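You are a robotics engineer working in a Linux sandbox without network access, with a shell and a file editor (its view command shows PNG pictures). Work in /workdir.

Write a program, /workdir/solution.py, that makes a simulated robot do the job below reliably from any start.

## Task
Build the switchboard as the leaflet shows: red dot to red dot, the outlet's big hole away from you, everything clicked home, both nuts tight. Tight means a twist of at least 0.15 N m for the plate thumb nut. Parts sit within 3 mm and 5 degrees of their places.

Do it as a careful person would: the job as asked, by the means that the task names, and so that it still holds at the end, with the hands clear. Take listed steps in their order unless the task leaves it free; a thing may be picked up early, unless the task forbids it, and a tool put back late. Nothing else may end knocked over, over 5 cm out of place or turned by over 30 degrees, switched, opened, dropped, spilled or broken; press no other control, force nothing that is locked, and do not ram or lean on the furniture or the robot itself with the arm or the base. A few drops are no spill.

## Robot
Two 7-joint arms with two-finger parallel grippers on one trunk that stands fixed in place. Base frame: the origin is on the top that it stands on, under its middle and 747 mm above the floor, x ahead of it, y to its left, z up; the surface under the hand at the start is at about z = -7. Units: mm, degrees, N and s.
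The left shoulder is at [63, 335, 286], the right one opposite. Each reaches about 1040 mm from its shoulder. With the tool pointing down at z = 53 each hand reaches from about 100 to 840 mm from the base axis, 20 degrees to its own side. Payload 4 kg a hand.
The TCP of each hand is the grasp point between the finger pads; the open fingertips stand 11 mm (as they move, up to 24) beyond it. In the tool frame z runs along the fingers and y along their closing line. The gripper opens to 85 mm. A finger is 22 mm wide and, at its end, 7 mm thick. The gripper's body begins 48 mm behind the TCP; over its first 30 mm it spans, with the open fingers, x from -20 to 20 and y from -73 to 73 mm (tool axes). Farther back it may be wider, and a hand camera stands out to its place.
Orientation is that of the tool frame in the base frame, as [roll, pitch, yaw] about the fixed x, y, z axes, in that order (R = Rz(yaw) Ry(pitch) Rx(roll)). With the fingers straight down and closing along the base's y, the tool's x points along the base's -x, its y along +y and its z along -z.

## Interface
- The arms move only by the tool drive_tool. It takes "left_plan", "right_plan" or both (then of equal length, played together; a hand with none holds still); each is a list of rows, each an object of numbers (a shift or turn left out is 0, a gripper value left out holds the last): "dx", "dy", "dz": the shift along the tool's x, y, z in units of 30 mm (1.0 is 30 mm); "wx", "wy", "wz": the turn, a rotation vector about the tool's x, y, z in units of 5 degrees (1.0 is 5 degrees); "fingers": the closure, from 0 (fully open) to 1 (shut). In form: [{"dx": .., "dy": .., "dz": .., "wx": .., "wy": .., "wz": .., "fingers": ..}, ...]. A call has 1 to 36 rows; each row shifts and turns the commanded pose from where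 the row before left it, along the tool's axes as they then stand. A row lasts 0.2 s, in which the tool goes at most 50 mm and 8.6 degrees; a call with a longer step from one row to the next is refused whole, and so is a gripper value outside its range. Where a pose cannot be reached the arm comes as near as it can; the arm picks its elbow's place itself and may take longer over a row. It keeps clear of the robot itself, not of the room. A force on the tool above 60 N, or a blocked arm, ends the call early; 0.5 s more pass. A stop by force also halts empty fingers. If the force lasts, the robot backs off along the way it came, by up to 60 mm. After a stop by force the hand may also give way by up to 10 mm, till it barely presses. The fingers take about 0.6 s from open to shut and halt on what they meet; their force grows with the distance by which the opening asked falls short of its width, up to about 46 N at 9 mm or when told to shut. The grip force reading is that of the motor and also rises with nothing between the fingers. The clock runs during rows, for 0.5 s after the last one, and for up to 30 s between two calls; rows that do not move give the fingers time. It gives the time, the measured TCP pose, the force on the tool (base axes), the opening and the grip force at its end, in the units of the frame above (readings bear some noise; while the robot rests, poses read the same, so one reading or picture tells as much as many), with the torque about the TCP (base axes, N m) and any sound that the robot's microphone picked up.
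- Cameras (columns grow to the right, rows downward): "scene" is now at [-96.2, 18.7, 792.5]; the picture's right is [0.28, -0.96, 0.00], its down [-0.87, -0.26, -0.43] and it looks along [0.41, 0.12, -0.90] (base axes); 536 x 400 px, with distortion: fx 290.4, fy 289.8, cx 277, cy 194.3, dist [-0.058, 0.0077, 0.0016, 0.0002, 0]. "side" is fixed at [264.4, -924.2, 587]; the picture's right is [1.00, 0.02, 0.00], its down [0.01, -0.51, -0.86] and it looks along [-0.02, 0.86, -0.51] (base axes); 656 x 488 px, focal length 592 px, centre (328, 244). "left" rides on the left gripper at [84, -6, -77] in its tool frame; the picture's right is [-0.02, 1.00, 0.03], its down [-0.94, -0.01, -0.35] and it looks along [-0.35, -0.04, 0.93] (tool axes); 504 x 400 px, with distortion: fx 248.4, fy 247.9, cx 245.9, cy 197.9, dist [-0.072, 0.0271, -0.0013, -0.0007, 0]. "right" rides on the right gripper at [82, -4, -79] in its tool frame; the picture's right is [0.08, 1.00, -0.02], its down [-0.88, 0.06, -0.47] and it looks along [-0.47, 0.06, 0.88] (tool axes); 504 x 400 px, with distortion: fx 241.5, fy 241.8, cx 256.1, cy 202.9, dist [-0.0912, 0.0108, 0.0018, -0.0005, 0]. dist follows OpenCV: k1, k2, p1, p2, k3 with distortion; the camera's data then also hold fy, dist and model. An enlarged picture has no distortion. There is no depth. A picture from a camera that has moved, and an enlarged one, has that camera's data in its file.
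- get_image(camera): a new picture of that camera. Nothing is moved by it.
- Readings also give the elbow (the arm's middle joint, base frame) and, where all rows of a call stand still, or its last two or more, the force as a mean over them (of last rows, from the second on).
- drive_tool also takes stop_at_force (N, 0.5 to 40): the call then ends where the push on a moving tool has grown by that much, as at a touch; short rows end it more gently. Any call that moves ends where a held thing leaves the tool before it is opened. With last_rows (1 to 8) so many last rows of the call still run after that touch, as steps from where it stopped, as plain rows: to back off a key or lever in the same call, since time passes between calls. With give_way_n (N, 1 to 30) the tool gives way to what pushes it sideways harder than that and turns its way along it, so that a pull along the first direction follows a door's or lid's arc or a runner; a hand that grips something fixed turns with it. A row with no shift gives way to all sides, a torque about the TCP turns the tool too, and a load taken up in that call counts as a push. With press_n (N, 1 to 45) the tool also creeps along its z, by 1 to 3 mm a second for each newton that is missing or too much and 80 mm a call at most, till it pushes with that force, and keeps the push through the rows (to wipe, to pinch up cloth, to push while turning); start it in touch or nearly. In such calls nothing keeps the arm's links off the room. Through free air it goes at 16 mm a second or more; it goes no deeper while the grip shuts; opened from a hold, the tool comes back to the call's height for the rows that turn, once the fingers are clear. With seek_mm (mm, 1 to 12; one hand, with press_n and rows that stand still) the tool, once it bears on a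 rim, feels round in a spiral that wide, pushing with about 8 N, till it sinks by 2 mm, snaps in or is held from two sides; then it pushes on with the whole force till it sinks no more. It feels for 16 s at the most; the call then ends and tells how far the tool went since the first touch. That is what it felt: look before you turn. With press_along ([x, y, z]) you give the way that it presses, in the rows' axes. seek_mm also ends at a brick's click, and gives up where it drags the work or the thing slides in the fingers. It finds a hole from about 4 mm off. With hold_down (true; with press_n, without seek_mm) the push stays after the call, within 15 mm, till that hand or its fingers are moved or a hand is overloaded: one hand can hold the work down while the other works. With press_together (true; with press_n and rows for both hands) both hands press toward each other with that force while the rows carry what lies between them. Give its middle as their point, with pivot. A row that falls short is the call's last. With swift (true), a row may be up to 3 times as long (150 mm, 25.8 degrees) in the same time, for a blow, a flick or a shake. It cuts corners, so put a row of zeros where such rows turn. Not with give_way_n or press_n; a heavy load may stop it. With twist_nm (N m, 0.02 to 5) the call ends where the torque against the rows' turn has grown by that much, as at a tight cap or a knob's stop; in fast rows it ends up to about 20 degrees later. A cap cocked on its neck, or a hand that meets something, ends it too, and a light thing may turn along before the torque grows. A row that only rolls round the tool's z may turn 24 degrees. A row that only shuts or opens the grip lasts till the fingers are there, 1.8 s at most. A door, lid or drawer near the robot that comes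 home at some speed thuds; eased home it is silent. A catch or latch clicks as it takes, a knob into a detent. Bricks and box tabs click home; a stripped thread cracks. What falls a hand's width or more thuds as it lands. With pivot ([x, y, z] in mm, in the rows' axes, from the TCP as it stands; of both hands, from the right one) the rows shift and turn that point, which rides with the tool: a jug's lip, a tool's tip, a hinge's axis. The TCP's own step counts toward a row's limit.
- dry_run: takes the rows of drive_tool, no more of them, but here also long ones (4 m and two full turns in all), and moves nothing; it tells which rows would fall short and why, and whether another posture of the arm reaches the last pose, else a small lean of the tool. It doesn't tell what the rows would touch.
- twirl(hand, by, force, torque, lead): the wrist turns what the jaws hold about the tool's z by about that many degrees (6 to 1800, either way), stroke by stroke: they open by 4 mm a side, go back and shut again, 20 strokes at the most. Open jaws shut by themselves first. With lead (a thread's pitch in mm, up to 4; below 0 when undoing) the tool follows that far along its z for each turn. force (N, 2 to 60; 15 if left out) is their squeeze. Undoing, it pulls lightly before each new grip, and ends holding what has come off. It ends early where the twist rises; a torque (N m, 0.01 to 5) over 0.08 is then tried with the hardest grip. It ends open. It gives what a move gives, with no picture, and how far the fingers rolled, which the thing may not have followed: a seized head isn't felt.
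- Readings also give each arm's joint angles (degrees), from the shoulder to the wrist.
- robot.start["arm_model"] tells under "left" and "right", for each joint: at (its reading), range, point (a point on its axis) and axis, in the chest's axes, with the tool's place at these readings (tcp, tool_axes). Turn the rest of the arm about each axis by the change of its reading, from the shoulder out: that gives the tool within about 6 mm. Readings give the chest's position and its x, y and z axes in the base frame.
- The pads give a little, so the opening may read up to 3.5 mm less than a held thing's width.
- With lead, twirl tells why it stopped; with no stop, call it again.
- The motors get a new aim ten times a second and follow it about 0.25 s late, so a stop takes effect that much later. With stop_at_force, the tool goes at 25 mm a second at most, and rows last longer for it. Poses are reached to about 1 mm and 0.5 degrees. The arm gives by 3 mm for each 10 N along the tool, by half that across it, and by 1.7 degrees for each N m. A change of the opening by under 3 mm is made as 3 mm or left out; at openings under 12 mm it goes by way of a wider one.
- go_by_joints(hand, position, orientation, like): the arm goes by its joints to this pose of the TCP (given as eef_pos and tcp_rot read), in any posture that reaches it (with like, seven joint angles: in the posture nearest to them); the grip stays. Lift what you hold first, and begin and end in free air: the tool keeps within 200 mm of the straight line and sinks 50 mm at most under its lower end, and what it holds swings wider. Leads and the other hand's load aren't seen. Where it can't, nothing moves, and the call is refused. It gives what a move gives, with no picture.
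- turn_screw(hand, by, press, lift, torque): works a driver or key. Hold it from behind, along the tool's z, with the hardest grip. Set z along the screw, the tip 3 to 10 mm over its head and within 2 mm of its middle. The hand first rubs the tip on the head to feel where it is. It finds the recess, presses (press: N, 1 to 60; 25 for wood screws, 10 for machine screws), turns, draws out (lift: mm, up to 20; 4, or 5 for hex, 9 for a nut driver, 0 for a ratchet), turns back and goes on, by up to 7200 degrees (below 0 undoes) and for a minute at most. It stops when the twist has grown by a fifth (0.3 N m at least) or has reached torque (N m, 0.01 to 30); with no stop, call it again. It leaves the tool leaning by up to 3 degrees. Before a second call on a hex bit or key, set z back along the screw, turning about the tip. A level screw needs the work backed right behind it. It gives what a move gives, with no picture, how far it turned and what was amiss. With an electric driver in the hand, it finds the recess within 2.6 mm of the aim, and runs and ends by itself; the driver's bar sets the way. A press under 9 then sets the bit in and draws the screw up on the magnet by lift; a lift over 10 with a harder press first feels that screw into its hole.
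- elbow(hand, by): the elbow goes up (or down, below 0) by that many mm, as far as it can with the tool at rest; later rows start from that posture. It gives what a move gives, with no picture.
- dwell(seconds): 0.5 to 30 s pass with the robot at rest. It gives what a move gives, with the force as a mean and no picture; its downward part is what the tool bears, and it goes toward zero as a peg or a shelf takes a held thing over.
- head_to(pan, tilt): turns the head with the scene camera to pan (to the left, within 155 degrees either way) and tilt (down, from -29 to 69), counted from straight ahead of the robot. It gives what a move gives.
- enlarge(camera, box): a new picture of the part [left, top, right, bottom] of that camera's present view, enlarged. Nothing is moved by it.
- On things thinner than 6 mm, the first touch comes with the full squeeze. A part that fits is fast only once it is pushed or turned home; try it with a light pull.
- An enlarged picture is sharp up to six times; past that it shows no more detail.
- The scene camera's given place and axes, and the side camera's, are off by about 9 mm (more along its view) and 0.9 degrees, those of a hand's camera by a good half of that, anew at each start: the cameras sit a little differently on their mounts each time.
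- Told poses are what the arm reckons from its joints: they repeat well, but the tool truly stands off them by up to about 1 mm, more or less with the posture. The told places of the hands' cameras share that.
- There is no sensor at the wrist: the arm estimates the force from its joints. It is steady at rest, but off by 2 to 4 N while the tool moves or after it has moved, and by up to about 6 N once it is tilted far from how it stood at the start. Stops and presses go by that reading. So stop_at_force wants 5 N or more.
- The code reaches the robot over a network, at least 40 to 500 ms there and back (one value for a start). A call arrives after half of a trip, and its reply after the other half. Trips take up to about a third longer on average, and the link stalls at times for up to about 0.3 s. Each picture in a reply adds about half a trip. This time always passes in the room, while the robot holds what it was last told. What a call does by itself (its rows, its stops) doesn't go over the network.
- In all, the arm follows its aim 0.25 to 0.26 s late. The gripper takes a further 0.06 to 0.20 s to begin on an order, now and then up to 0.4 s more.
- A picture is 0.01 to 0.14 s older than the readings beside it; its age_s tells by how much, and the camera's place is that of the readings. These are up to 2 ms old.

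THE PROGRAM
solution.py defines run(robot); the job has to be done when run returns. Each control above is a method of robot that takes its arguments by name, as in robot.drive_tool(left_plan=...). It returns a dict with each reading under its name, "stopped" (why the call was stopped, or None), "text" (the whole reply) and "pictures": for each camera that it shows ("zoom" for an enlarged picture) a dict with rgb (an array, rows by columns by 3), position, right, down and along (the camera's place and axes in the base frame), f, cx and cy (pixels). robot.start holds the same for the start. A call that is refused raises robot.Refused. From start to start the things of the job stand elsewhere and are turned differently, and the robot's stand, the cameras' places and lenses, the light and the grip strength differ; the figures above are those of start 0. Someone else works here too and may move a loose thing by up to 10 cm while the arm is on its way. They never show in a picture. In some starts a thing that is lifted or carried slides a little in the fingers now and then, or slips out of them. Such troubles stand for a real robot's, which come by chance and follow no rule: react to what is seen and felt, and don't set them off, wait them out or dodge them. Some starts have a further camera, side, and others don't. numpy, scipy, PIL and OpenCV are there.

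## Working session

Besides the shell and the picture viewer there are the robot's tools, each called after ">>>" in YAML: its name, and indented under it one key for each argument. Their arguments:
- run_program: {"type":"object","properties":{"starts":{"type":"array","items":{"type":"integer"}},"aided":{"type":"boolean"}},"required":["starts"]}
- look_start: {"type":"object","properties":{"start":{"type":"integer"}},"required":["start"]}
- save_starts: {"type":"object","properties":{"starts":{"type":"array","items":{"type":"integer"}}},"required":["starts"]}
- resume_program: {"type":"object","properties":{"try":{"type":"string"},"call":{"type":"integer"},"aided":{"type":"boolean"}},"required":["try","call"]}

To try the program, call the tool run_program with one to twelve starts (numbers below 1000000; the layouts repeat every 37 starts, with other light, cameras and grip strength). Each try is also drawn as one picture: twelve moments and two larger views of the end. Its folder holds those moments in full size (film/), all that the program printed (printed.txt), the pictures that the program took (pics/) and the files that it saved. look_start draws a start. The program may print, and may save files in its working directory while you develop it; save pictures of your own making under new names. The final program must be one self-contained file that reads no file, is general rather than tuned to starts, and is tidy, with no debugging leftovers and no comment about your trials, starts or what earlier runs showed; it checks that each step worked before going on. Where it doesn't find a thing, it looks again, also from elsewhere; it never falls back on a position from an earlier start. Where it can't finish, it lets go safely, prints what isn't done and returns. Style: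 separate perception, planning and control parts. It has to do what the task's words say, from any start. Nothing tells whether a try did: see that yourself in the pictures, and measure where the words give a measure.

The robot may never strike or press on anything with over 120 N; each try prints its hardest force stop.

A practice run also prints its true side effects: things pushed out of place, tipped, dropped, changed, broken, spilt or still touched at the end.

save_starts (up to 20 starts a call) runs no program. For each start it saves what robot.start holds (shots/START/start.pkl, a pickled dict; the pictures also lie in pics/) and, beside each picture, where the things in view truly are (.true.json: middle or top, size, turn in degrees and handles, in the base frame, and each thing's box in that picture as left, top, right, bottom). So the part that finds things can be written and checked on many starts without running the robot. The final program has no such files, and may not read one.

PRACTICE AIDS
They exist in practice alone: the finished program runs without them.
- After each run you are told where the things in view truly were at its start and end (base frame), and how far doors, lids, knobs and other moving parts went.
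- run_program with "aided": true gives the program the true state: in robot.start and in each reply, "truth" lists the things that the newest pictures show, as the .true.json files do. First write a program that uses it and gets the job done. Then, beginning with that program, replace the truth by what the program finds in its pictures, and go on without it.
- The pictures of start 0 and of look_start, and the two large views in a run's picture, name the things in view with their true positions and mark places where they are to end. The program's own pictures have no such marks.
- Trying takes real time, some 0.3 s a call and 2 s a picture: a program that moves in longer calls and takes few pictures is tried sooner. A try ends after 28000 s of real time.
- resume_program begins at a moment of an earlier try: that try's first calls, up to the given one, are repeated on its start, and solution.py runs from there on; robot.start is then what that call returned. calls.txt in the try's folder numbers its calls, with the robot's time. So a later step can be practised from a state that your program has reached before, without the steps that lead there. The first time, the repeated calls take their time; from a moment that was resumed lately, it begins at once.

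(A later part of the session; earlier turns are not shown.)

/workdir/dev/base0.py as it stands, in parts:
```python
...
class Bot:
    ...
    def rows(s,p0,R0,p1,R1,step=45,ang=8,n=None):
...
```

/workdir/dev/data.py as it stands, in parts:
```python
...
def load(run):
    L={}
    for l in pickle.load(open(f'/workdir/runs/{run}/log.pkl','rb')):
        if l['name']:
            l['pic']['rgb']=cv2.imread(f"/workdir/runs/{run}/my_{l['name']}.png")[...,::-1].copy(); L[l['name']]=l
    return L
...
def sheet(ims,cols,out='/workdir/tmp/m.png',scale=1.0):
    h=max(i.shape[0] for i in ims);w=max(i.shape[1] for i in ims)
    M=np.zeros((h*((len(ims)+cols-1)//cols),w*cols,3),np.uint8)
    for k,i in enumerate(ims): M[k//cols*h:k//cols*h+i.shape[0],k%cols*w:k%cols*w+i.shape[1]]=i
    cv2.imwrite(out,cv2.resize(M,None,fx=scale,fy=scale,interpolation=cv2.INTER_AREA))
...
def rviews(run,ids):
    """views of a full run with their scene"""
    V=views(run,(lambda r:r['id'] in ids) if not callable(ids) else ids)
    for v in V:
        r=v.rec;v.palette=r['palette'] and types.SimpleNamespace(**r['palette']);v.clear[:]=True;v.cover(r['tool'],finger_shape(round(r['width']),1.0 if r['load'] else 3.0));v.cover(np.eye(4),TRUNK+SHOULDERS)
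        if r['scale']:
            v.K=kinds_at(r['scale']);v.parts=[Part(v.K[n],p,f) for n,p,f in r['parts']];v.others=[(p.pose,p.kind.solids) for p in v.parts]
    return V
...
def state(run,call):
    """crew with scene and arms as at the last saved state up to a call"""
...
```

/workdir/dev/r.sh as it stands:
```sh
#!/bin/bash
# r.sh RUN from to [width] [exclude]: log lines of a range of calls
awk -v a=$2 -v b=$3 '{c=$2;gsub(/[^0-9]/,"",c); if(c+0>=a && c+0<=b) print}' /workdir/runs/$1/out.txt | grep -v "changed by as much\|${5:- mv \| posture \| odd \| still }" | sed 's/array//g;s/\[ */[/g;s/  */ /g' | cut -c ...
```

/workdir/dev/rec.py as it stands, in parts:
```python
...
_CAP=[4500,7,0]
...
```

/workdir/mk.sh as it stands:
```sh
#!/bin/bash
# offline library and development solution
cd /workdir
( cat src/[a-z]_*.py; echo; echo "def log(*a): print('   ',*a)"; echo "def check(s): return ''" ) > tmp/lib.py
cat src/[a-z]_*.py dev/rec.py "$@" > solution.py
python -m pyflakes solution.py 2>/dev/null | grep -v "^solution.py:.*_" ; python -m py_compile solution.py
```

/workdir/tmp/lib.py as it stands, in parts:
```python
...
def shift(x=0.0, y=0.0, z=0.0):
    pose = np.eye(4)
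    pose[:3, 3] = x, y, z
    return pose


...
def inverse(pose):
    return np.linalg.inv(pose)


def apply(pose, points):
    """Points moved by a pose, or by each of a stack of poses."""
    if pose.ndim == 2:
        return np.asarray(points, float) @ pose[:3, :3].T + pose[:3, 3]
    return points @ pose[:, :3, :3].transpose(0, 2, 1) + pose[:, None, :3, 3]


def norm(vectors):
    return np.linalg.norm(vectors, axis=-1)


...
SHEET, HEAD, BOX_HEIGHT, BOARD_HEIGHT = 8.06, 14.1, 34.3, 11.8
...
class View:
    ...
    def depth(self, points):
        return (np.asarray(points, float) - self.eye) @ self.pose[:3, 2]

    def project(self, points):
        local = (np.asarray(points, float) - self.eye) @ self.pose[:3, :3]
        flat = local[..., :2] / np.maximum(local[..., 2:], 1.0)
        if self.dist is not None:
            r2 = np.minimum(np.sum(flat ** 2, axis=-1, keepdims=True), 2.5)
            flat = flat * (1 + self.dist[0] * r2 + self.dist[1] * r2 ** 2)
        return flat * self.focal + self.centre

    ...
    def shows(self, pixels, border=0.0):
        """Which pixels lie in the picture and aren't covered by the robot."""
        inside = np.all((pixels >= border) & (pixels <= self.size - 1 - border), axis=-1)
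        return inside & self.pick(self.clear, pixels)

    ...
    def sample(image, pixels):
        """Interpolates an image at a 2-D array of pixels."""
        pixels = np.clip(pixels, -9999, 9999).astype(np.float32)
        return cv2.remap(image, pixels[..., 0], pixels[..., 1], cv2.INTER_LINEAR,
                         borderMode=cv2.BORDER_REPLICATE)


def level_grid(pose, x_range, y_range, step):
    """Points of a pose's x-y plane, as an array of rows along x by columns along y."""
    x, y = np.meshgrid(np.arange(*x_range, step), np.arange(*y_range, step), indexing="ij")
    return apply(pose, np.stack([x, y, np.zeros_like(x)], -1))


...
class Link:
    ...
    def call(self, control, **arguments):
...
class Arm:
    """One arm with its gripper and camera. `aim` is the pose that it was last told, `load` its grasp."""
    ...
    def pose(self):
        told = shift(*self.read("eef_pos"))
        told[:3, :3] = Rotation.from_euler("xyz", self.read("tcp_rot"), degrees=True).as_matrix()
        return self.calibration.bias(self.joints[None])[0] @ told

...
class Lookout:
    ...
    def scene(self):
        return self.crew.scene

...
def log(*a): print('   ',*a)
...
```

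View /workdir/runs/034_start42/film.png

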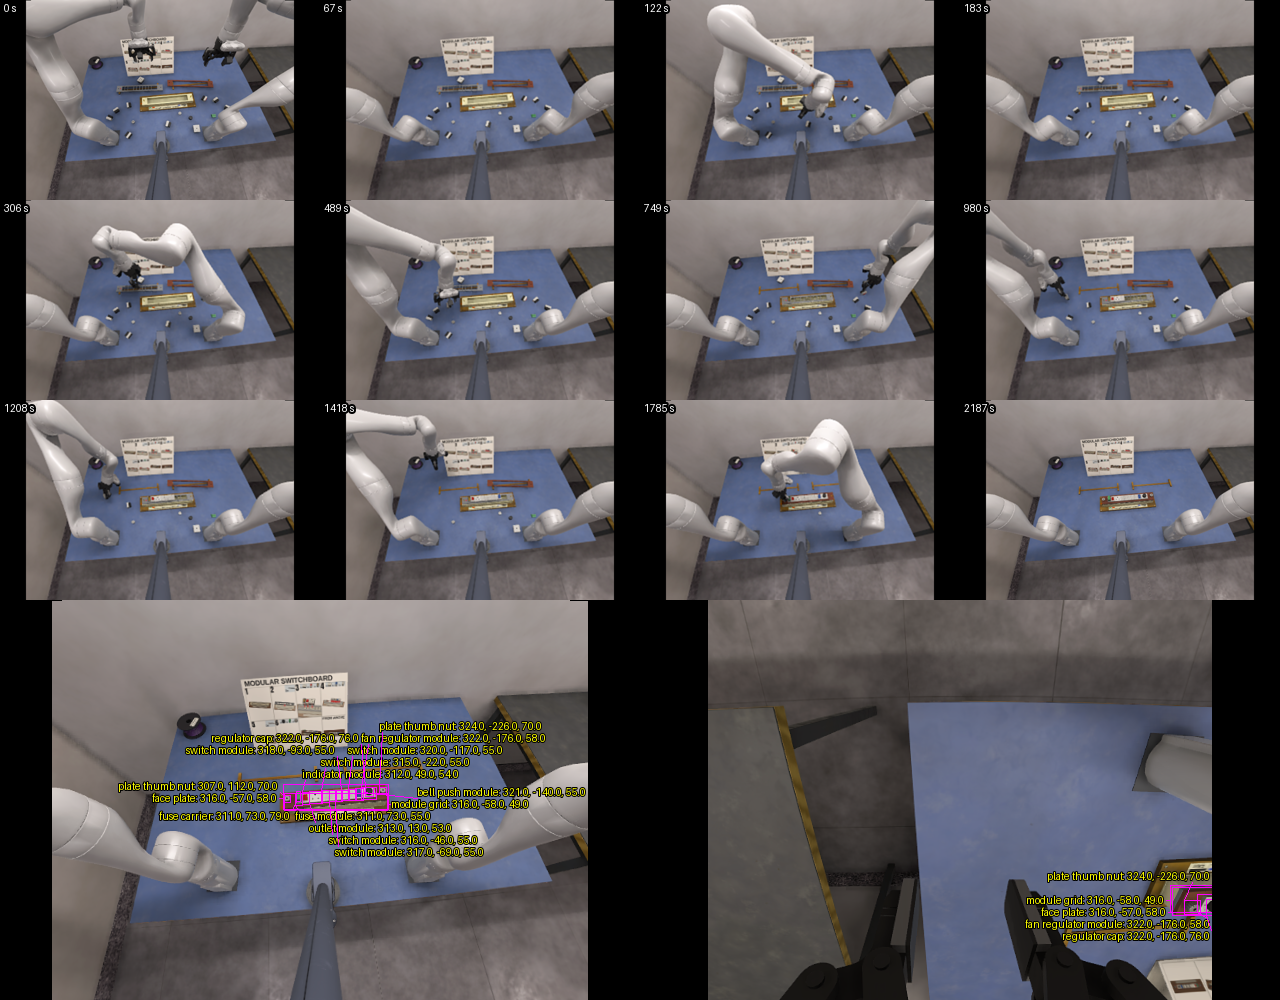

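```bash
cd /workdir && grep NOFOLLOW runs/034_start42/out.txt | sed 's/  */ /g' | cut -c1-200 | sed -n '1p;5p;10p;15p;20p'; n=$(grep -m1 NOFOLLOW runs/034_start42/out.txt | sed 's/.* c\([0-9]*\)\].*/\1/'); dev/r.sh 034_start42 $((n-4)) $((n+30)) 150 "NOFOLLOW"; echo; n=$(grep -m1 "ADVANCE plate" runs/034_start55/out.txt | sed 's/^[^c]* c\([0-9]*\)\].*/\1/'); dev/r.sh 034_start55 $n $((n+75)) 130
```

```text
[1402 c718] NOFOLLOW left 43 [ 107. -235.9 43.3] row 24, 25 (row 24: the arm would meet the other arm; short by 191.0 mm and 0.0 degrees; another posture of the arm reaches the last pose)
[1402 c722] NOFOLLOW left 43 [ 107. -235.9 43.3] row 24, 25 (row 24: the arm would meet the other arm; short by 191.0 mm and 0.0 degrees; another posture of the arm reaches the last pose)
[1402 c727] NOFOLLOW left 43 [ 107. -235.9 43.3] row 24, 25 (row 24: the arm would meet the other arm; short by 191.0 mm and 0.0 degrees; another posture of the arm reaches the last pose)
[1402 c732] NOFOLLOW left 38 [ 107. -235.9 43.3] row 22, 23 (row 22: the arm would meet the other arm; short by 189.0 mm and 0.0 degrees; another posture of the arm reaches the last pose)
[1402 c737] NOFOLLOW left 39 [ 107. -235.9 43.3] row 22, 23 (row 22: the arm would meet the other arm; short by 191.0 mm and 0.0 degrees; another posture of the arm reaches the last pose)
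[1396 c715] mv right travel 41 [60.2 -710.5 328.1] err [0.3 -0.5 -1.9] 0.24 [-32 35 99 93 -34 92 -48]
[1402 c717] posture right [-87 9 4 91 0 78 -88] err [-0.2 -0.5 -0.5]
[1402 c717] move regulator left 20.9 final lean 28 w 40 47 togo 0.0
[1402 c721] move regulator left 32.9 final lean 28 w 40 47 togo 0.0
[1402 c725] move regulator left 45.9 final lean 28 w 40 47 togo 0.0
[1402 c729] move regulator left 58.9 final lean 28 w 40 47 togo 0.0
[1402 c733] move regulator left 71.9 final lean 28 w 40 47 togo 0.0
[1402 c737] move regulator left 12.8 [156. -70. 15.6] lean 21 w 47 67 togo 0.0
[1424 c740] mv left travel 64 [93.2 -230.4 96.5] err [-0.9 0.4 -0.8] 0.30 [46 63 -74 102 84 59 119]
[1428 c743] confirm [0.2 -0.6 0. ] [0. -0. -0.] m 0.76 s 1.00 T [0. -1. -0.4] tilt 0
[1429 c744] mv left trim 1 [93.6 -231. 70. ] err [-0.8 0.3 -0.2] 0.15 [61 46 -39 103 64 29 128]
[1434 c746] grip 0.1 [-0.5 0. -0.2] [0.4 -0.2 0.4] 44.6
[1437 c748] mv left rise 1 [93.6 -230.8 66.3] err [-0.8 0.5 -0.9] 0.23 [61 46 -38 103 64 28 127]

[1412 c787] ADVANCE plate [446.1 -466.1 12.5] rss 276 cpu 103
[1412 c787] move plate right 6.0 final lean 0 w 56 76 togo 0.0
[1416 c791] confirm [-0.4 -0.2 0. ] [0. -0. -0.] m 0.51 s 0.95 T [-1.3 -0.3 -0.5] tilt 0
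[1423 c795] grip 0.4 [-0. 0.8 0.3] [-0.4 1.2 -0.5] 43.0
[1430 c800] load [-0.2 0.1 0.4] [-0.1 0.2 -0.3] m 0.08 s 0.87 T [-0.8 -0.8 -0.1] tilt 0
[1430 c801] align grid [-0.9 -0.2 0. ] 0.22 0.78 206
[1434 c804] trimmed [0.2 0.2 21.3] [0. 0. 0.2]
[1436 c805] felt True [0.6 -0. 13.9] [-0.5 -0.4 -0.5] [-0. 0.1 0.1]
[1439 c807] sought {} [0.7 0.6 7.9]
[1444 c808] .. the right tool went since the first touch: [-0.6, -1.7, -8.1] stopped in row 7 (right hand): it sank and bears agai
[1445 c809] sought {'seek_mm': 3} [0.1 -0.5 0. ]
[1448 c811] pressed [0.1 -0.5 -0.2]
[1464 c825] align grid [0.2 -0.3 0.1] -0.13 0.6 578
[1464 c825] verify plate 2.8 0.2 0.4 m 0.64 s 0.87 T [-1.6 -0.9 -0.8] tilt 0
[1464 c825] ACCEPT plate
[1464 c825] ADVANCE cap [251.2 -742.9 5.2] rss 276 cpu 107
[1464 c825] move cap right 4.4 final lean 11 w 25 45 togo 0.0
[1475 c829] confirm [-0.6 -0.1 -0. ] [-0. -0.2 -0.2] m 0.73 s 0.91 T [-0.4 1. -1.8] tilt 0
[1481 c833] grip -0.1 [-0.6 1. -0. ] [-1.1 0.6 0.7] 42.7
[1489 c838] load [-0.5 0.1 -1. ] [-0. -1.3 0. ] m 0.75 s 1.00 T [-1. 0.6 -0.8] tilt 1
[1489 c839] align grid [-0.2 -0.5 0. ] -0.04 1.0 43
[1495 c843] trimmed [-0.1 -0.4 12.5] [0.4 0. -0.2]
[1497 c844] felt True [-0.7 0.2 2. ] [-1.6 0.7 1.3] [0.1 -0.1 0. ]
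[1500 c846] pressed 22 [-0.6 0.1 1.9]
[1502 c847] .. heard: snap
[1504 c848] pressed 34 [-0.7 0.3 0.3]
[1504 c848] ACCEPT cap
[1506 c850] ADVANCE carrier [366.8 -577.5 5.5] rss 276 cpu 108
[1506 c850] move carrier right 8.8 [348. -598. 9.9] lean 21 w 29 49 togo 0.0
[1514 c854] confirm [-0.6 -0.1 0. ] [-0. -0. -0.1] m 0.81 s 1.00 T [-0.8 0.4 -0.5] tilt 82
[1519 c857] grip 0.4 [-0.3 -0. -0.7] [-1.3 0.8 -1.1] 42.8
```

```bash
cd /workdir && dev/r.sh 034_start55 322 420 130 " mv \| posture \| odd \| still \|trimmed" | head -70; grep -h "align" runs/034*/out.txt | sed 's/\[ */[/g;s/ *\]/]/g;s/  */ /g' | awk '{a=$5;b=$6;gsub(/[][]/,"",a); if ($4=="grid") {n++; sa+=a*a; sb+=b*b; ss+=$9; if($9<0.7) low++}} END {print n, sqrt(sa/n), sqrt(sb/n), ss/n, low}'
```

```text
[579 c324] grip 0.0 [0.5 0.4 1.2] [-0.1 1.8 3.2] 42.7
[585 c328] .. stopped in row 15 (right hand): the held thing left the tool; the commanded pose is now the measured one
[585 c328] PRINT Trying again: the fuse slipped in the right hand.
[613 c350] note fuse [252.1 74.7 9.6] 90 m 0.72 s 0.88 T [-0.9 -1.3 -0.4] tilt 90
[613 c350] ADVANCE fuse [252.1 74.7 9.6] rss 253 cpu 65
[613 c350] move fuse right 11.7 [252. 122. 13.6] lean 28 w 38 58 togo 0.0
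[624 c354] confirm [-0. 0. 0.] [0. -0. -0.] m -1.00 s 0.00 T none
[624 c354] PRINT Trying again: the fuse isn't where it was.
[654 c377] note fuse [227.3 170.2 10.1] 89 m 0.77 s 0.86 T [-0.7 -1.8 0.1] tilt 90
[654 c377] ADVANCE fuse [227.3 170.2 10.1] rss 271 cpu 73
[654 c377] move fuse right 28.4 [226.9 169.1 9.4] lean 0 w 38 58 togo 1.0
[662 c381] confirm [-0.4 0.6 0. ] [-0.2 -0.1 0.2] m 0.65 s 0.83 T [-1.1 -1.2 0.1] tilt 90
[669 c385] grip 0.0 [-0.1 -0.3 0.3] [-0.9 0.1 0.2] 42.5
[681 c392] laid True [-0.1 0.8 1. ] [-0.5 -0.1 0.3]
[684 c394] ADVANCE fuse [228. 170. 9.4] rss 271 cpu 75
[684 c394] move fuse right 10.4 [228. 194. 13.6] lean 28 w 38 58 togo 0.0
[691 c398] confirm [-0. 0.8 0. ] [-0.1 -0. -0.2] m 0.68 s 0.94 T [-0. -1.2 -0.6] tilt 90
[696 c401] grip 0.0 [0.1 0.4 0.2] [0. 0.7 2.7] 42.9
[711 c408] laid False [0.4 0. -0.5] [-0.8 -0.1 9.4]
[715 c410] ADVANCE fuse [228. 194. 15.] rss 271 cpu 79
[715 c410] move fuse right 4.6 final lean 0 w 38 58 togo 0.0
[719 c414] confirm [0.1 -0.2 0. ] [-0. -0. 0.2] m 0.66 s 1.00 T [0.1 -1.2 -1. ] tilt 0
[725 c417] grip 0.0 [0.8 0.2 0.7] [-1.1 0.6 -0.1] 43.5
112 0.58493 0.38231 0.908036 4
```

```bash
cd /workdir && export OMP_NUM_THREADS=1; ls tmp/*.png | head -30; ls runs | head -12; ls runs/001*/ runs/002*/ | head -40; cat > dev/t54.py <<'E'
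from data import *
ims=[]
for run in sys.argv[1:]:
    for name in ('regulator','cap','fuse','carrier'):
        V=rviews(run,lambda r:r['tag'][0]=='confirm' and min(r['parts'],key=lambda p:norm(p[1][:3,3]-r['args'][0]))[0]==name)
        ims.append(V[-1].rgb[40:360,80:430,::-1])
sheet(ims,4)
E
python dev/t54.py 034_start41 034_start42
```

```text
tmp/m.png
tmp/m2.png
001_start0
003_start0
004_start0
005_start0
005_start5
005_start6
006_start0
007_start0
008_start0
009_start0
010_start0
011_start0
runs/001_start0/:
calls.txt
film
film.png
my_box.png
my_l1.png
my_l2.png
my_l3.png
my_l4.png
my_leaf.png
pics
printed.txt
solution.pyls: cannot access 'runs/002*/': No such file or directory
```

View /workdir/tmp/m.png

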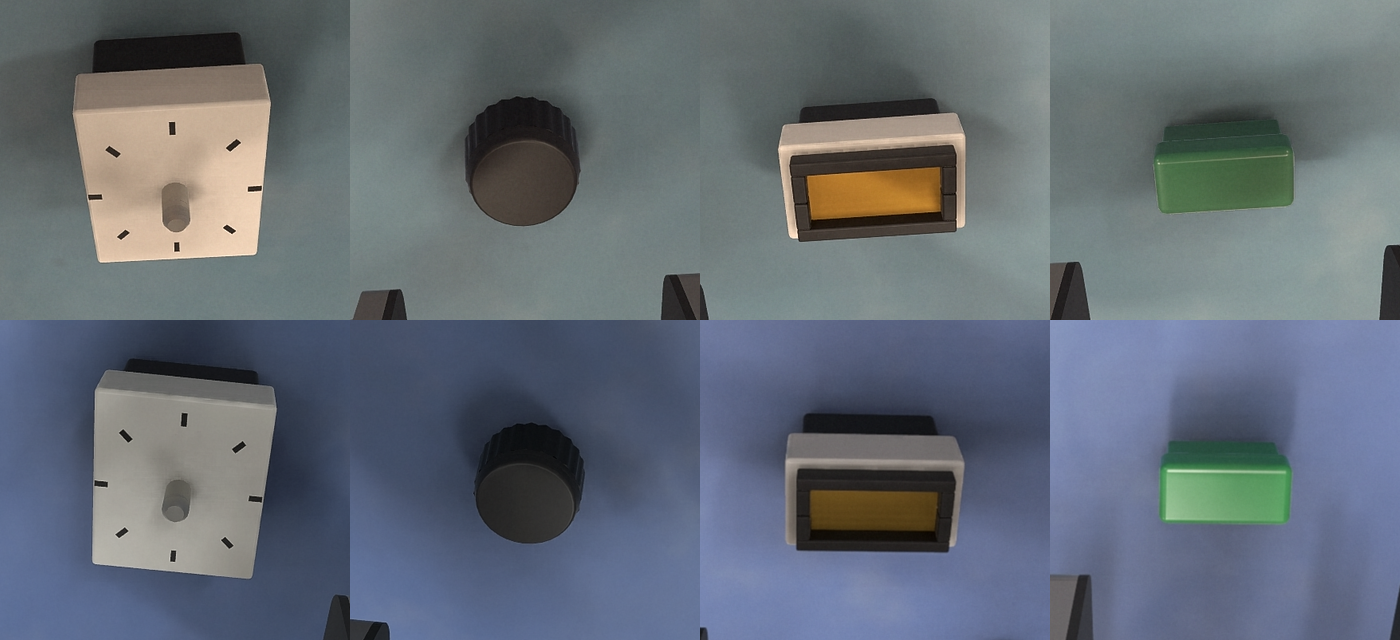

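```bash
cd /workdir && export OMP_NUM_THREADS=1; cat > dev/t55.py <<'E'
from data import *
import glob
ims=[]
for run in sys.argv[1:]:
    c=state(run,int(sorted(glob.glob(f'/workdir/runs/{run}/s[0-9]*.pkl'))[0][-8:-4]));b=c.scene.box;s=b.kind.scale
    g=level_grid(b.pose@shift(0,0,-BOX_HEIGHT*s),(-215*s,215*s),(-62*s,-32*s),0.55*s)[:780,:54]
    best=np.zeros((780,54,3),np.uint8);q=np.zeros((780,54))
    for v in rviews(run,lambda r:'calibrate' in r['tag'] or 'find_box' in r['tag'] or r['tag'][0]=='sweep'):
        if apply(inverse(b.pose),v.eye)[1]>-30: continue
        px=v.project(g);w=v.shows(px,2)*v.focal[0]/np.maximum(v.depth(g),50);m=w>q;best[m]=v.sample(v.rgb,px)[m];q[m]=w[m]
    ims.append(best.transpose(1,0,2)[::-1,:,::-1])
sheet(ims,2,'/workdir/tmp/m2.png')
L=[cv2.imread(f'/workdir/runs/001_start0/my_l{i}.png') for i in (1,2,3,4)];sheet(L,2)
E
python dev/t55.py 034_start{37,38,39,40,41,42,53,55} 033_start{14,15,17,19} 025_start{7,10,11,12,13} 023_start6 022_start{8,9}
```

```text
(no output)
```

View /workdir/tmp/m.png

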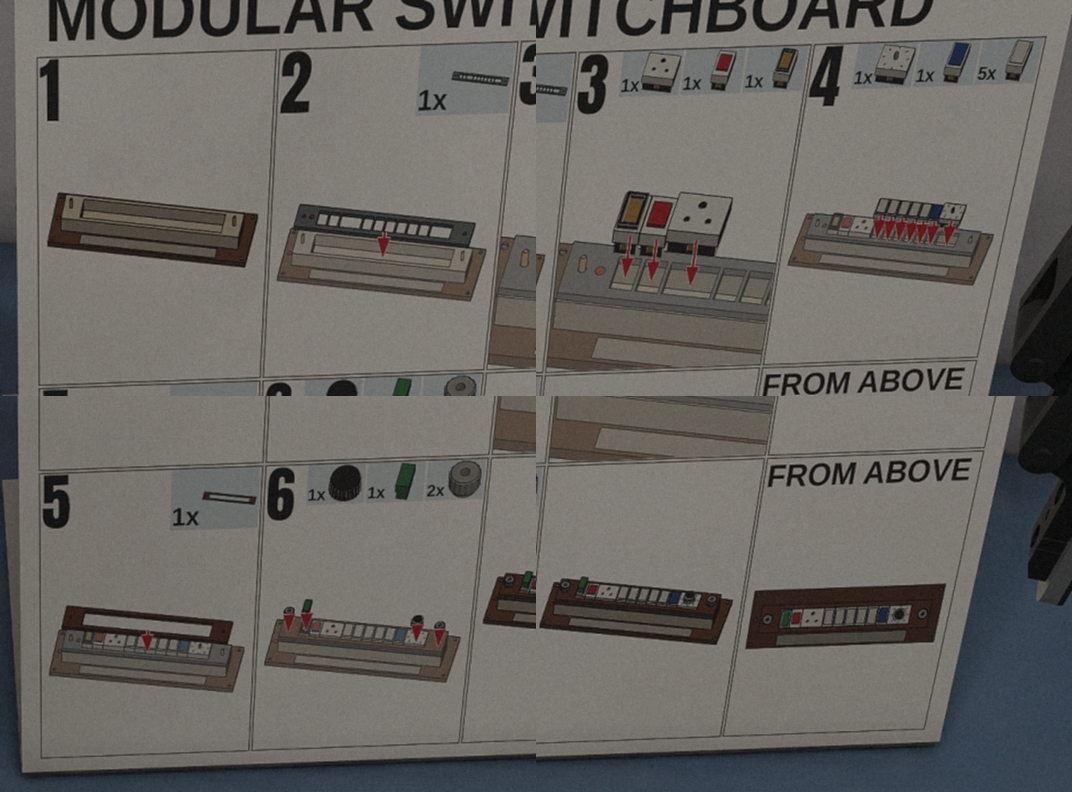

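View /workdir/tmp/m2.png

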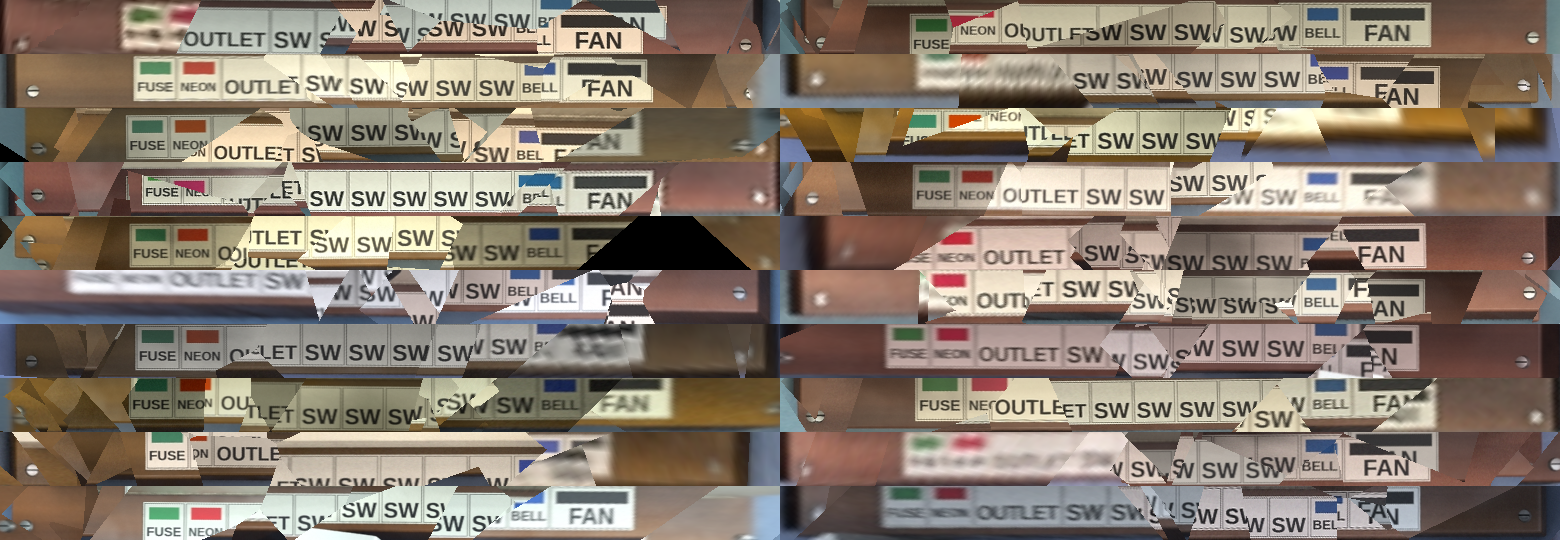

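```bash
cd /workdir && cat > tmp/x_drop2.py <<'E'
_CAP[0]=9000;_CAP[1]=10
_RNG=[None];_drv=Arm.drive
def _drive(self,rows,**o):
    if _RNG[0] is None: _RNG[0]=np.random.default_rng(int(abs(self.lens.told[0,3])*1000))
    if self.load and not o and len(rows)>9 and _RNG[0].uniform()<(0.5 if self.load.kind.long or self.load.kind.turns is None else 0.22):
        k=_RNG[0].integers(2,len(rows)-2);log('DROP',self.load.kind.name,k,len(rows))
        self.link.call('drive_tool',**{self.name+'_plan':rows[:k]+[dict(rows[k],fingers=max(0,1-(self.width+10)/85))]+rows[k+1:k+3]})
        log('dropped at',self.pose[:3,3])
        return _drv(self,[{'fingers':1.}])
    return _drv(self,rows,**o)
Arm.drive=_drive
E
./mk.sh tmp/x_drop2.py
```

```text
(no output)
```

>>> run_program:
  starts: [43,44,45,46,47,48]
  aided: true

```text
start 43: the program ran to its end; ended at 698 s after 376 calls; force stops 0; side effects: none; picture: runs/035_start43/film.png
truly, at the start (base frame, mm): module grid middle [447.0, 230.0, 6.0], turned -87.0 degrees; face plate middle [440.0, -206.0, 6.0], turned -109.0 degrees; fuse module middle [480.0, -445.0, 4.0], turned 175.0 degrees; indicator module middle [563.0, -182.0, 4.0], turned -167.0 degrees; outlet module middle [126.0, 412.0, 8.0], turned -47.0 degrees; switch module middle [100.0, -179.0, 4.0], turned 71.0 degrees; switch module middle [216.0, 356.0, 4.0], turned 14.0 degrees; switch module middle [188.0, -464.0, 4.0], turned -39.0 degrees; switch module middle [290.0, 515.0, 4.0], turned -69.0 degrees; switch module middle [183.0, 454.0, 4.0], turned -127.0 degrees; bell push module middle [145.0, 136.0, 4.0], turned 85.0 degrees; fan regulator module middle [168.0, -44.0, 14.0], turned 101.0 degrees; fuse carrier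 middle [182.0, -237.0, 0.0], turned 150.0 degrees; regulator cap middle [159.0, 268.0, 0.0], turned 88.0 degrees; plate thumb nut middle [325.0, 327.0, 0.0], turned 2.0 degrees; plate thumb nut middle [220.0, -326.0, 0.0], turned 145.0 degrees
truly, at the end (base frame, mm): module grid middle [395.0, 77.0, 8.0], turned -92.0 degrees; face plate middle [440.0, -206.0, 6.0], turned -109.0 degrees; fuse module middle [480.0, -445.0, 4.0], turned 175.0 degrees; indicator module middle [563.0, -182.0, 4.0], turned -167.0 degrees; outlet module middle [126.0, 412.0, 8.0], turned -47.0 degrees; switch module middle [100.0, -179.0, 4.0], turned 71.0 degrees; switch module middle [216.0, 356.0, 4.0], turned 14.0 degrees; switch module middle [188.0, -464.0, 4.0], turned -39.0 degrees; switch module middle [290.0, 515.0, 4.0], turned -69.0 degrees; switch module middle [183.0, 454.0, 4.0], turned -127.0 degrees; bell push module middle [145.0, 136.0, 4.0], turned 85.0 degrees; fan regulator module middle [168.0, -44.0, 14.0], turned 101.0 degrees; fuse carrier middle [182.0, -237.0, 0.0], turned 150.0 degrees; regulator cap middle [159.0, 268.0, 0.0], turned 88.0 degrees; plate thumb nut middle [325.0, 327.0, 0.0], turned 2.0 degrees; plate thumb nut middle [220.0, -326.0, 0.0], turned 145.0 degrees
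DEV CAP

start 44: the program ran to its end; ended at 3682 s after 1676 calls; force stops 0; side effects: none; picture: runs/035_start44/film.png
truly, at the start (base frame, mm): module grid middle [407.0, -290.0, 8.0], turned 100.0 degrees; face plate middle [397.0, 139.0, 8.0], turned 84.0 degrees; fuse module middle [25.0, -415.0, 6.0], turned 74.0 degrees; indicator module middle [294.0, 424.0, 6.0], turned -71.0 degrees; outlet module middle [115.0, -203.0, 10.0], turned 75.0 degrees; switch module middle [485.0, -298.0, 6.0], turned -87.0 degrees; switch module middle [268.0, 232.0, 6.0], turned 112.0 degrees; switch module middle [281.0, -456.0, 6.0], turned 32.0 degrees; switch module middle [252.0, 337.0, 6.0], turned -96.0 degrees; switch module middle [161.0, 320.0, 6.0], turned -174.0 degrees; bell push module middle [333.0, -556.0, 6.0], turned -168.0 degrees; fan regulator module middle [18.0, 149.0, 15.0], turned 132.0 degrees; fuse carrier middle [154.0, -110.0, 2.0], turned 67.0 degrees; regulator cap middle [186.0, 208.0, 2.0], turned 38.0 degrees; plate thumb nut middle [131.0, 28.0, 2.0], turned -68.0 degrees; plate thumb nut middle [181.0, -312.0, 2.0], turned 110.0 degrees
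truly, at the end (base frame, mm): module grid middle [276.0, -73.0, 47.0], turned -87.0 degrees; face plate middle [276.0, -73.0, 55.0], turned 93.0 degrees; fuse module middle [268.0, 63.0, 52.0], turned 93.0 degrees; indicator module middle [269.0, 38.0, 52.0], turned -87.0 degrees; outlet module middle [271.0, 1.0, 50.0], turned -87.0 degrees; switch module middle [274.0, -36.0, 52.0], turned -87.0 degrees; switch module middle [280.0, -135.0, 52.0], turned -86.0 degrees; switch module middle [275.0, -61.0, 52.0], turned -87.0 degrees; switch module middle [278.0, -110.0, 52.0], turned -87.0 degrees; switch module middle [277.0, -85.0, 52.0], turned -86.0 degrees; bell push module middle [281.0, -160.0, 52.0], turned -87.0 degrees; fan regulator module middle [283.0, -197.0, 55.0], turned 94.0 degrees; fuse carrier middle [268.0, 63.0, 77.0], turned 93.0 degrees; regulator cap middle [283.0, -197.0, 74.0], turned 145.0 degrees; plate thumb nut middle [264.0, 103.0, 68.0], turned 83.0 degrees; plate thumb nut middle [286.0, -251.0, 68.0], turned -100.0 degrees
The switchboard is built.

start 45: the program ran to its end; ended at 2427 s after 1444 calls; force stops 0; side effects: none; picture: runs/035_start45/film.png
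truly, at the start (base frame, mm): module grid middle [480.0, 34.0, 6.0], turned 104.0 degrees; face plate middle [513.0, -456.0, 6.0], turned 106.0 degrees; fuse module middle [375.0, -555.0, 4.0], turned 120.0 degrees; indicator module middle [363.0, -727.0, 4.0], turned 86.0 degrees; outlet module middle [235.0, -225.0, 7.0], turned 179.0 degrees; switch module middle [226.0, 22.0, 4.0], turned 71.0 degrees; switch module middle [196.0, -328.0, 4.0], turned -24.0 degrees; switch module middle [24.0, 143.0, 4.0], turned 33.0 degrees; switch module middle [363.0, 21.0, 4.0], turned 114.0 degrees; switch module middle [220.0, 226.0, 4.0], turned 14.0 degrees; bell push module middle [281.0, 95.0, 4.0], turned 169.0 degrees; fan regulator module middle [93.0, -9.0, 13.0], turned 10.0 degrees; fuse carrier middle [567.0, -395.0, -1.0], turned 160.0 degrees; regulator cap middle [371.0, -485.0, 0.0], turned 42.0 degrees; plate thumb nut middle [123.0, -391.0, 0.0], turned -44.0 degrees; plate thumb nut middle [143.0, -233.0, 0.0], turned 133.0 degrees
truly, at the end (base frame, mm): module grid middle [337.0, -229.0, 45.0], turned -84.0 degrees; face plate middle [337.0, -229.0, 54.0], turned -84.0 degrees; fuse module middle [322.0, -90.0, 51.0], turned 96.0 degrees; indicator module middle [325.0, -115.0, 50.0], turned -84.0 degrees; outlet module middle [329.0, -153.0, 49.0], turned -84.0 degrees; switch module middle [336.0, -216.0, 51.0], turned -84.0 degrees; switch module middle [333.0, -191.0, 51.0], turned -84.0 degrees; switch module middle [344.0, -292.0, 51.0], turned -84.0 degrees; switch module middle [339.0, -241.0, 51.0], turned -84.0 degrees; switch module middle [342.0, -266.0, 51.0], turned -84.0 degrees; bell push module middle [347.0, -317.0, 52.0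], turned -83.0 degrees; fan regulator module middle [351.0, -355.0, 54.0], turned -84.0 degrees; fuse carrier middle [567.0, -395.0, -1.0], turned 160.0 degrees; regulator cap middle [333.0, -394.0, 72.0], turned -172.0 degrees; plate thumb nut middle [123.0, -391.0, 0.0], turned -44.0 degrees; plate thumb nut middle [143.0, -233.0, 0.0], turned 133.0 degrees
DEV CAP

start 46: the program ran to its end; ended at 739 s after 372 calls; force stops 0; side effects: none; picture: runs/035_start46/film.png
truly, at the start (base frame, mm): module grid middle [449.0, 275.0, 7.0], turned -95.0 degrees; face plate middle [492.0, -286.0, -3.0], turned 90.0 degrees; fuse module middle [196.0, 37.0, 4.0], turned 154.0 degrees; indicator module middle [100.0, 19.0, 4.0], turned -52.0 degrees; outlet module middle [303.0, 323.0, 7.0], turned 37.0 degrees; switch module middle [180.0, -385.0, 4.0], turned -137.0 degrees; switch module middle [217.0, 227.0, 4.0], turned 106.0 degrees; switch module middle [393.0, 359.0, 4.0], turned 24.0 degrees; switch module middle [373.0, 598.0, 4.0], turned -9.0 degrees; switch module middle [58.0, -148.0, 4.0], turned 120.0 degrees; bell push module middle [198.0, 438.0, 4.0], turned 104.0 degrees; fan regulator module middle [250.0, -151.0, 12.0], turned 123.0 degrees; fuse carrier middle [452.0, 32.0, 0.0], turned -117.0 degrees; regulator cap middle [300.0, 497.0, 0.0], turned -59.0 degrees; plate thumb nut middle [146.0, -89.0, 0.0], turned 160.0 degrees; plate thumb nut middle [139.0, 198.0, 0.0], turned 84.0 degrees
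truly, at the end (base frame, mm): module grid middle [374.0, 129.0, 2.0], turned -97.0 degrees; face plate middle [492.0, -286.0, -3.0], turned 90.0 degrees; fuse module middle [196.0, 37.0, 4.0], turned 154.0 degrees; indicator module middle [100.0, 19.0, 4.0], turned -52.0 degrees; outlet module middle [303.0, 323.0, 7.0], turned 37.0 degrees; switch module middle [180.0, -385.0, 4.0], turned -137.0 degrees; switch module middle [217.0, 227.0, 4.0], turned 106.0 degrees; switch module middle [393.0, 359.0, 4.0], turned 24.0 degrees; switch module middle [373.0, 598.0, 4.0], turned -9.0 degrees; switch module middle [58.0, -148.0, 4.0], turned 120.0 degrees; bell push module middle [198.0, 438.0, 4.0], turned 104.0 degrees; fan regulator module middle [250.0, -151.0, 12.0], turned 123.0 degrees; fuse carrier middle [452.0, 32.0, 0.0], turned -117.0 degrees; regulator cap middle [300.0, 497.0, 0.0], turned -59.0 degrees; plate thumb nut middle [146.0, -89.0, 0.0], turned 160.0 degrees; plate thumb nut middle [139.0, 198.0, 0.0], turned 84.0 degrees
DEV CAP

start 47: the program ran to its end; ended at 1527 s after 894 calls; force stops 0; side effects: none; picture: runs/035_start47/film.png
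truly, at the start (base frame, mm): module grid middle [449.0, -152.0, 5.0], turned 94.0 degrees; face plate middle [463.0, 271.0, 0.0], turned -78.0 degrees; fuse module middle [195.0, -347.0, 1.0], turned -68.0 degrees; indicator module middle [351.0, -343.0, 1.0], turned -70.0 degrees; outlet module middle [218.0, -42.0, 5.0], turned 86.0 degrees; switch module middle [303.0, -465.0, 1.0], turned -167.0 degrees; switch module middle [272.0, -234.0, 1.0], turned -1.0 degrees; switch module middle [373.0, 185.0, 1.0], turned -114.0 degrees; switch module middle [362.0, 258.0, 1.0], turned -12.0 degrees; switch module middle [305.0, 278.0, 1.0], turned 20.0 degrees; bell push module middle [241.0, 453.0, 1.0], turned -54.0 degrees; fan regulator module middle [303.0, 521.0, 10.0], turned 175.0 degrees; fuse carrier middle [158.0, -143.0, -2.0], turned -69.0 degrees; regulator cap middle [243.0, 271.0, -2.0], turned 132.0 degrees; plate thumb nut middle [83.0, -258.0, -2.0], turned 165.0 degrees; plate thumb nut middle [174.0, 82.0, -2.0], turned -158.0 degrees
truly, at the end (base frame, mm): module grid middle [426.0, -95.0, 18.0], turned 129.0 degrees; face plate middle [463.0, 271.0, 0.0], turned -78.0 degrees; fuse module middle [195.0, -347.0, 1.0], turned -68.0 degrees; indicator module middle [351.0, -343.0, 1.0], turned -70.0 degrees; outlet module middle [218.0, -42.0, 5.0], turned 86.0 degrees; switch module middle [303.0, -465.0, 1.0], turned -167.0 degrees; switch module middle [272.0, -234.0, 1.0], turned -1.0 degrees; switch module middle [373.0, 185.0, 1.0], turned -114.0 degrees; switch module middle [362.0, 258.0, 1.0], turned -12.0 degrees; switch module middle [305.0, 278.0, 1.0], turned 20.0 degrees; bell push module middle [241.0, 453.0, 1.0], turned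 -54.0 degrees; fan regulator module middle [303.0, 521.0, 10.0], turned 175.0 degrees; fuse carrier middle [158.0, -143.0, -2.0], turned -69.0 degrees; regulator cap middle [243.0, 271.0, -2.0], turned 132.0 degrees; plate thumb nut middle [83.0, -258.0, -2.0], turned 165.0 degrees; plate thumb nut middle [174.0, 82.0, -2.0], turned -158.0 degrees
DEV CAP

start 48: the program ran to its end; ended at 1948 s after 1059 calls; force stops 0; side effects: none; picture: runs/035_start48/film.png
truly, at the start (base frame, mm): module grid middle [424.0, 163.0, 5.0], turned -101.0 degrees; face plate middle [379.0, -240.0, 5.0], turned -104.0 degrees; fuse module middle [161.0, 261.0, 2.0], turned -137.0 degrees; indicator module middle [478.0, -202.0, 2.0], turned 173.0 degrees; outlet module middle [261.0, -452.0, 6.0], turned -17.0 degrees; switch module middle [134.0, -478.0, 2.0], turned 159.0 degrees; switch module middle [215.0, 389.0, 2.0], turned -118.0 degrees; switch module middle [350.0, 232.0, 2.0], turned 76.0 degrees; switch module middle [183.0, -297.0, 2.0], turned -51.0 degrees; switch module middle [549.0, 175.0, 2.0], turned -65.0 degrees; bell push module middle [160.0, 5.0, 2.0], turned 37.0 degrees; fan regulator module middle [264.0, 485.0, 11.0], turned -28.0 degrees; fuse carrier middle [135.0, -77.0, -2.0], turned -127.0 degrees; regulator cap middle [198.0, -430.0, -1.0], turned -117.0 degrees; plate thumb nut middle [97.0, 112.0, -1.0], turned -66.0 degrees; plate thumb nut middle [259.0, -348.0, -1.0], turned 159.0 degrees
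truly, at the end (base frame, mm): module grid middle [256.0, -31.0, 42.0], turned -96.0 degrees; face plate middle [379.0, -240.0, 5.0], turned -104.0 degrees; fuse module middle [270.0, 103.0, 48.0], turned -96.0 degrees; indicator module middle [267.0, 78.0, 47.0], turned -96.0 degrees; outlet module middle [263.0, 42.0, 46.0], turned -96.0 degrees; switch module middle [128.0, -351.0, 2.0], turned 35.0 degrees; switch module middle [252.0, -68.0, 48.0], turned -96.0 degrees; switch module middle [260.0, 5.0, 48.0], turned -96.0 degrees; switch module middle [257.0, -19.0, 48.0], turned -96.0 degrees; switch module middle [255.0, -43.0, 49.0], turned -96.0 degrees; bell push module middle [160.0, 5.0, 2.0], turned 37.0 degrees; fan regulator module middle [264.0, 485.0, 11.0], turned -28.0 degrees; fuse carrier middle [135.0, -77.0, -2.0], turned -127.0 degrees; regulator cap middle [206.0, -436.0, -1.0], turned -109.0 degrees; plate thumb nut middle [97.0, 112.0, -1.0], turned -66.0 degrees; plate thumb nut middle [259.0, -348.0, -1.0], turned 159.0 degrees
DEV CAP
```

```bash
cd /workdir; for s in 43 46 47; do echo "== $s"; grep -h "DROP\|dropped\|ACCEPT\|PRINT\|dragged\|note grid\|] move " runs/035_start$s/out.txt | sed 's/PRINT Trying again: //;s/  */ /g' | cut -c1-110 | head -14; done;  for s in 45 48; do echo "== $s"; grep -h "DROP\|dropped\|ACCEPT\|PRINT\|dragged\|] move " runs/035_start$s/out.txt | sed 's/PRINT Trying again: //;s/  */ /g' | cut -c1-110 | tail -24; done
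```

```text
== 43
[323 c165] note grid [447.4 230.5 6.8] 0 m 0.78 s 0.93 T [0.4 0.5 0.8] tilt 0
[504 c273] move grid left 3.3 final lean 0 w 60 80 togo 0.0
[520 c283] DROP grid 10 16
[523 c284] dropped at [300.1 31. 111.2]
[525 c285] the grid slipped in the left hand.
[554 c308] note grid [413.4 154.5 80.6] 135 m -0.53 s 0.20 T none
[651 c367] note grid [395. 77.2 8.3] 177 m 0.47 s 0.79 T [0. 0.2 0.3] tilt 177
[651 c367] no hand can take the grid as it lies.
[657 c368] no hand can take the grid as it lies.
[662 c369] no hand can take the grid as it lies.
[667 c370] no hand can take the grid as it lies.
[672 c371] no hand can take the grid as it lies.
[678 c372] no hand can take the grid as it lies.
[683 c373] no hand can take the grid as it lies.
== 46
[342 c159] note grid [448.8 274.9 6.2] 0 m 0.82 s 0.98 T [-0.2 -0.1 -0.8] tilt 0
[539 c263] move grid left 4.3 final lean 11 w 53 73 togo 0.0
[563 c274] DROP grid 9 16
[567 c275] dropped at [303.3 95.2 107.5]
[568 c276] the grid slipped in the left hand.
[606 c299] note grid [195.2 227.4 114.6] 92 m -0.99 s 0.02 T none
[710 c357] note grid [374.1 128.5 1.5] 167 m 0.78 s 0.82 T [ 0.1 -0.5 -0.5] tilt 167
[724 c363] no hand can take the grid as it lies.
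[728 c364] no hand can take the grid as it lies.
[730 c365] no hand can take the grid as it lies.
[731 c366] no hand can take the grid as it lies.
[732 c367] no hand can take the grid as it lies.
[734 c368] no hand can take the grid as it lies.
[735 c369] no hand can take the grid as it lies.
== 47
[350 c172] note grid [ 448.4 -152.6 4.2] 0 m 0.80 s 0.95 T [-0.6 -0.6 -0.8] tilt 0
[534 c279] move grid right 2.5 final lean 0 w 52 72 togo 0.0
[549 c289] DROP grid 7 30
[552 c290] dropped at [411.6 -77.9 67.4]
[553 c291] the grid slipped in the right hand.
[586 c314] note grid [426. -94.3 4.3] 8 m 0.47 s 0.50 T [ 0. 0.7 -13.7] tilt 11
[681 c372] note grid [563.9 250.4 -3. ] 176 m 0.35 s 0.21 T none
[681 c372] the grid is nowhere to be seen.
[775 c430] note grid [562.6 250.5 -12. ] 178 m 0.34 s 0.24 T none
[775 c430] the grid is nowhere to be seen.
[869 c488] note grid [563.7 249.6 -5.8] 177 m 0.36 s 0.23 T none
[869 c488] the grid is nowhere to be seen.
[962 c546] note grid [563.2 251.8 -5.2] 179 m 0.36 s 0.26 T none
[962 c546] the grid is nowhere to be seen.
== 45
[1406 c751] move switch right 4.6 final lean 0 w 43 63 togo 0.0
[1438 c771] ACCEPT switch
[1441 c773] move bell push right 11.6 [324. 98. 8.9] lean 62 w 43 63 togo 0.0
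[1475 c791] move bell push right 5.1 final lean 11 w 43 63 togo 0.0
[1505 c810] ACCEPT bell push
[1508 c812] move regulator right 5.7 final lean 11 w 43 63 togo 0.0
[1544 c833] ACCEPT regulator
[1546 c835] move plate right 4.0 final lean 0 w 65 85 togo 0.0
[1597 c868] ACCEPT plate
[1597 c868] move cap right 3.2 final lean 11 w 29 49 togo 0.0
[1615 c878] DROP cap 7 11
[1617 c879] dropped at [ 353. -357.2 127.3]
[1618 c880] the cap slipped in the right hand.
[1802 c987] the cap is nowhere to be seen.
[1882 c1043] the cap is nowhere to be seen.
[1990 c1110] the cap is nowhere to be seen.
[2073 c1166] the cap is nowhere to be seen.
[2137 c1215] the cap is nowhere to be seen.
[2200 c1264] the cap is nowhere to be seen.
[2265 c1313] the cap is nowhere to be seen.
[2317 c1355] the cap is nowhere to be seen.
[2366 c1396] the cap is nowhere to be seen.
[2427 c1444] the cap is nowhere to be seen.
[2427 c1445] PRINT DEV CAP
== 48
[1817 c972] DROP switch 6 21
[1820 c973] dropped at [ 220.4 -417.7 62.3]
[1821 c974] the switch slipped in the right hand.
[1858 c1003] no hand can take the switch as it lies.
[1861 c1004] no hand can take the switch as it lies.
[1868 c1007] move switch left 15.7 [372. 434. 7.2] lean 28 w 42 62 togo 0.0
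[1898 c1024] no hand can take the switch as it lies.
[1900 c1025] no hand can take the switch as it lies.
[1901 c1026] no hand can take the switch as it lies.
[1902 c1027] no hand can take the switch as it lies.
[1903 c1028] move switch left 4.4 final lean 0 w 42 62 togo 0.0
[1933 c1047] ACCEPT switch
[1936 c1049] no hand can take the switch as it lies.
[1938 c1050] no hand can take the switch as it lies.
[1939 c1051] no hand can take the switch as it lies.
[1940 c1052] no hand can take the switch as it lies.
[1941 c1053] no hand can take the switch as it lies.
[1942 c1054] no hand can take the switch as it lies.
[1943 c1055] no hand can take the switch as it lies.
[1944 c1056] no hand can take the switch as it lies.
[1946 c1057] no hand can take the switch as it lies.
[1947 c1058] no hand can take the switch as it lies.
[1948 c1059] no hand can take the switch as it lies.
[1948 c1060] PRINT DEV CAP
```

```bash
cd /workdir && export OMP_NUM_THREADS=1; dev/r.sh 035_start45 880 990 120 " mv \| posture \| still " | head -30; ls runs/035_start45/v0{88,89,90,91}* runs/035_start47/v0{29,30,31}* runs/032_start7/v14[6-9]* | sed 's/.*v//;s/.png//' | tr '\n' ' '
```

```text
[1618 c880] PRINT Trying again: the cap slipped in the right hand.
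[1644 c897] odd [330.1 50.1 -8.3] 0.85
[1644 c897] odd [380. 72.1 -8.3] 0.85
[1644 c897] odd [341.4 -1.1 -8.3] 0.77
[1644 c897] odd [332.5 97.2 -8.3] 0.77
[1644 c897] odd [416.4 102.2 -8.3] 0.74
[1644 c897] odd [283.7 78.7 -8.3] 0.62
[1644 c897] odd [322.4 -399.4 58.3] 0.5
[1644 c897] odd [336. -44.7 58.3] 0.45
[1644 c897] odd [809.8 -380.5 -8.3] 0.37
[1644 c897] odd [371. 31.2 -8.3] 0.29
[1644 c897] odd [299.8 28.3 -8.3] 0.22
[1644 c897] odd [256.8 -94.5 4. ] 0.14
[1658 c906] note nut [330.9 -392.7 76.3] 46 m 0.22 s 0.46 T WRONG cap [-2.1 1.3 4.3] tilt 88
[1708 c946] odd [774. 485.8 -8.3] 0.22
[1708 c946] odd [858.1 -679.3 -8.3] 0.17
[1708 c946] odd [835.8 -0.8 -8.3] 0.17
[1708 c946] odd [327.6 -390.6 58.3] 0.16
[1708 c946] odd [-69.6 221.8 -8.3] 0.14
[1708 c946] odd [876.1 -335.9 -8.3] 0.14
[1732 c957] note nut [806.4 475. 3.9] 91 m 0.78 s 0.22 T none
[1752 c965] note nut [863.3 -670.7 4.1] 90 m -0.29 s 0.01 T none
[1770 c974] note nut [328. -390.6 71. ] 94 m 0.19 s 0.48 T WRONG cap [-5. 3.4 -1. ] tilt 88
[1789 c981] note nut [-97.8 217.6 0.7] 0 m 0.75 s 0.04 T none
[1802 c987] note nut [900. -334.9 3.8] 90 m 0.82 s 0.17 T none
[1802 c987] PRINT Trying again: the cap is nowhere to be seen.
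1461 1463 1465 1467 1469 1471 1473 1477 1480 1483 1486 1490 1498 1499 0884 0887 0890 0893 0897 0900 0903 0906 0910 0912 0914 0916 0918 0295 0298 0302 0305 0308 0311 0314 
```

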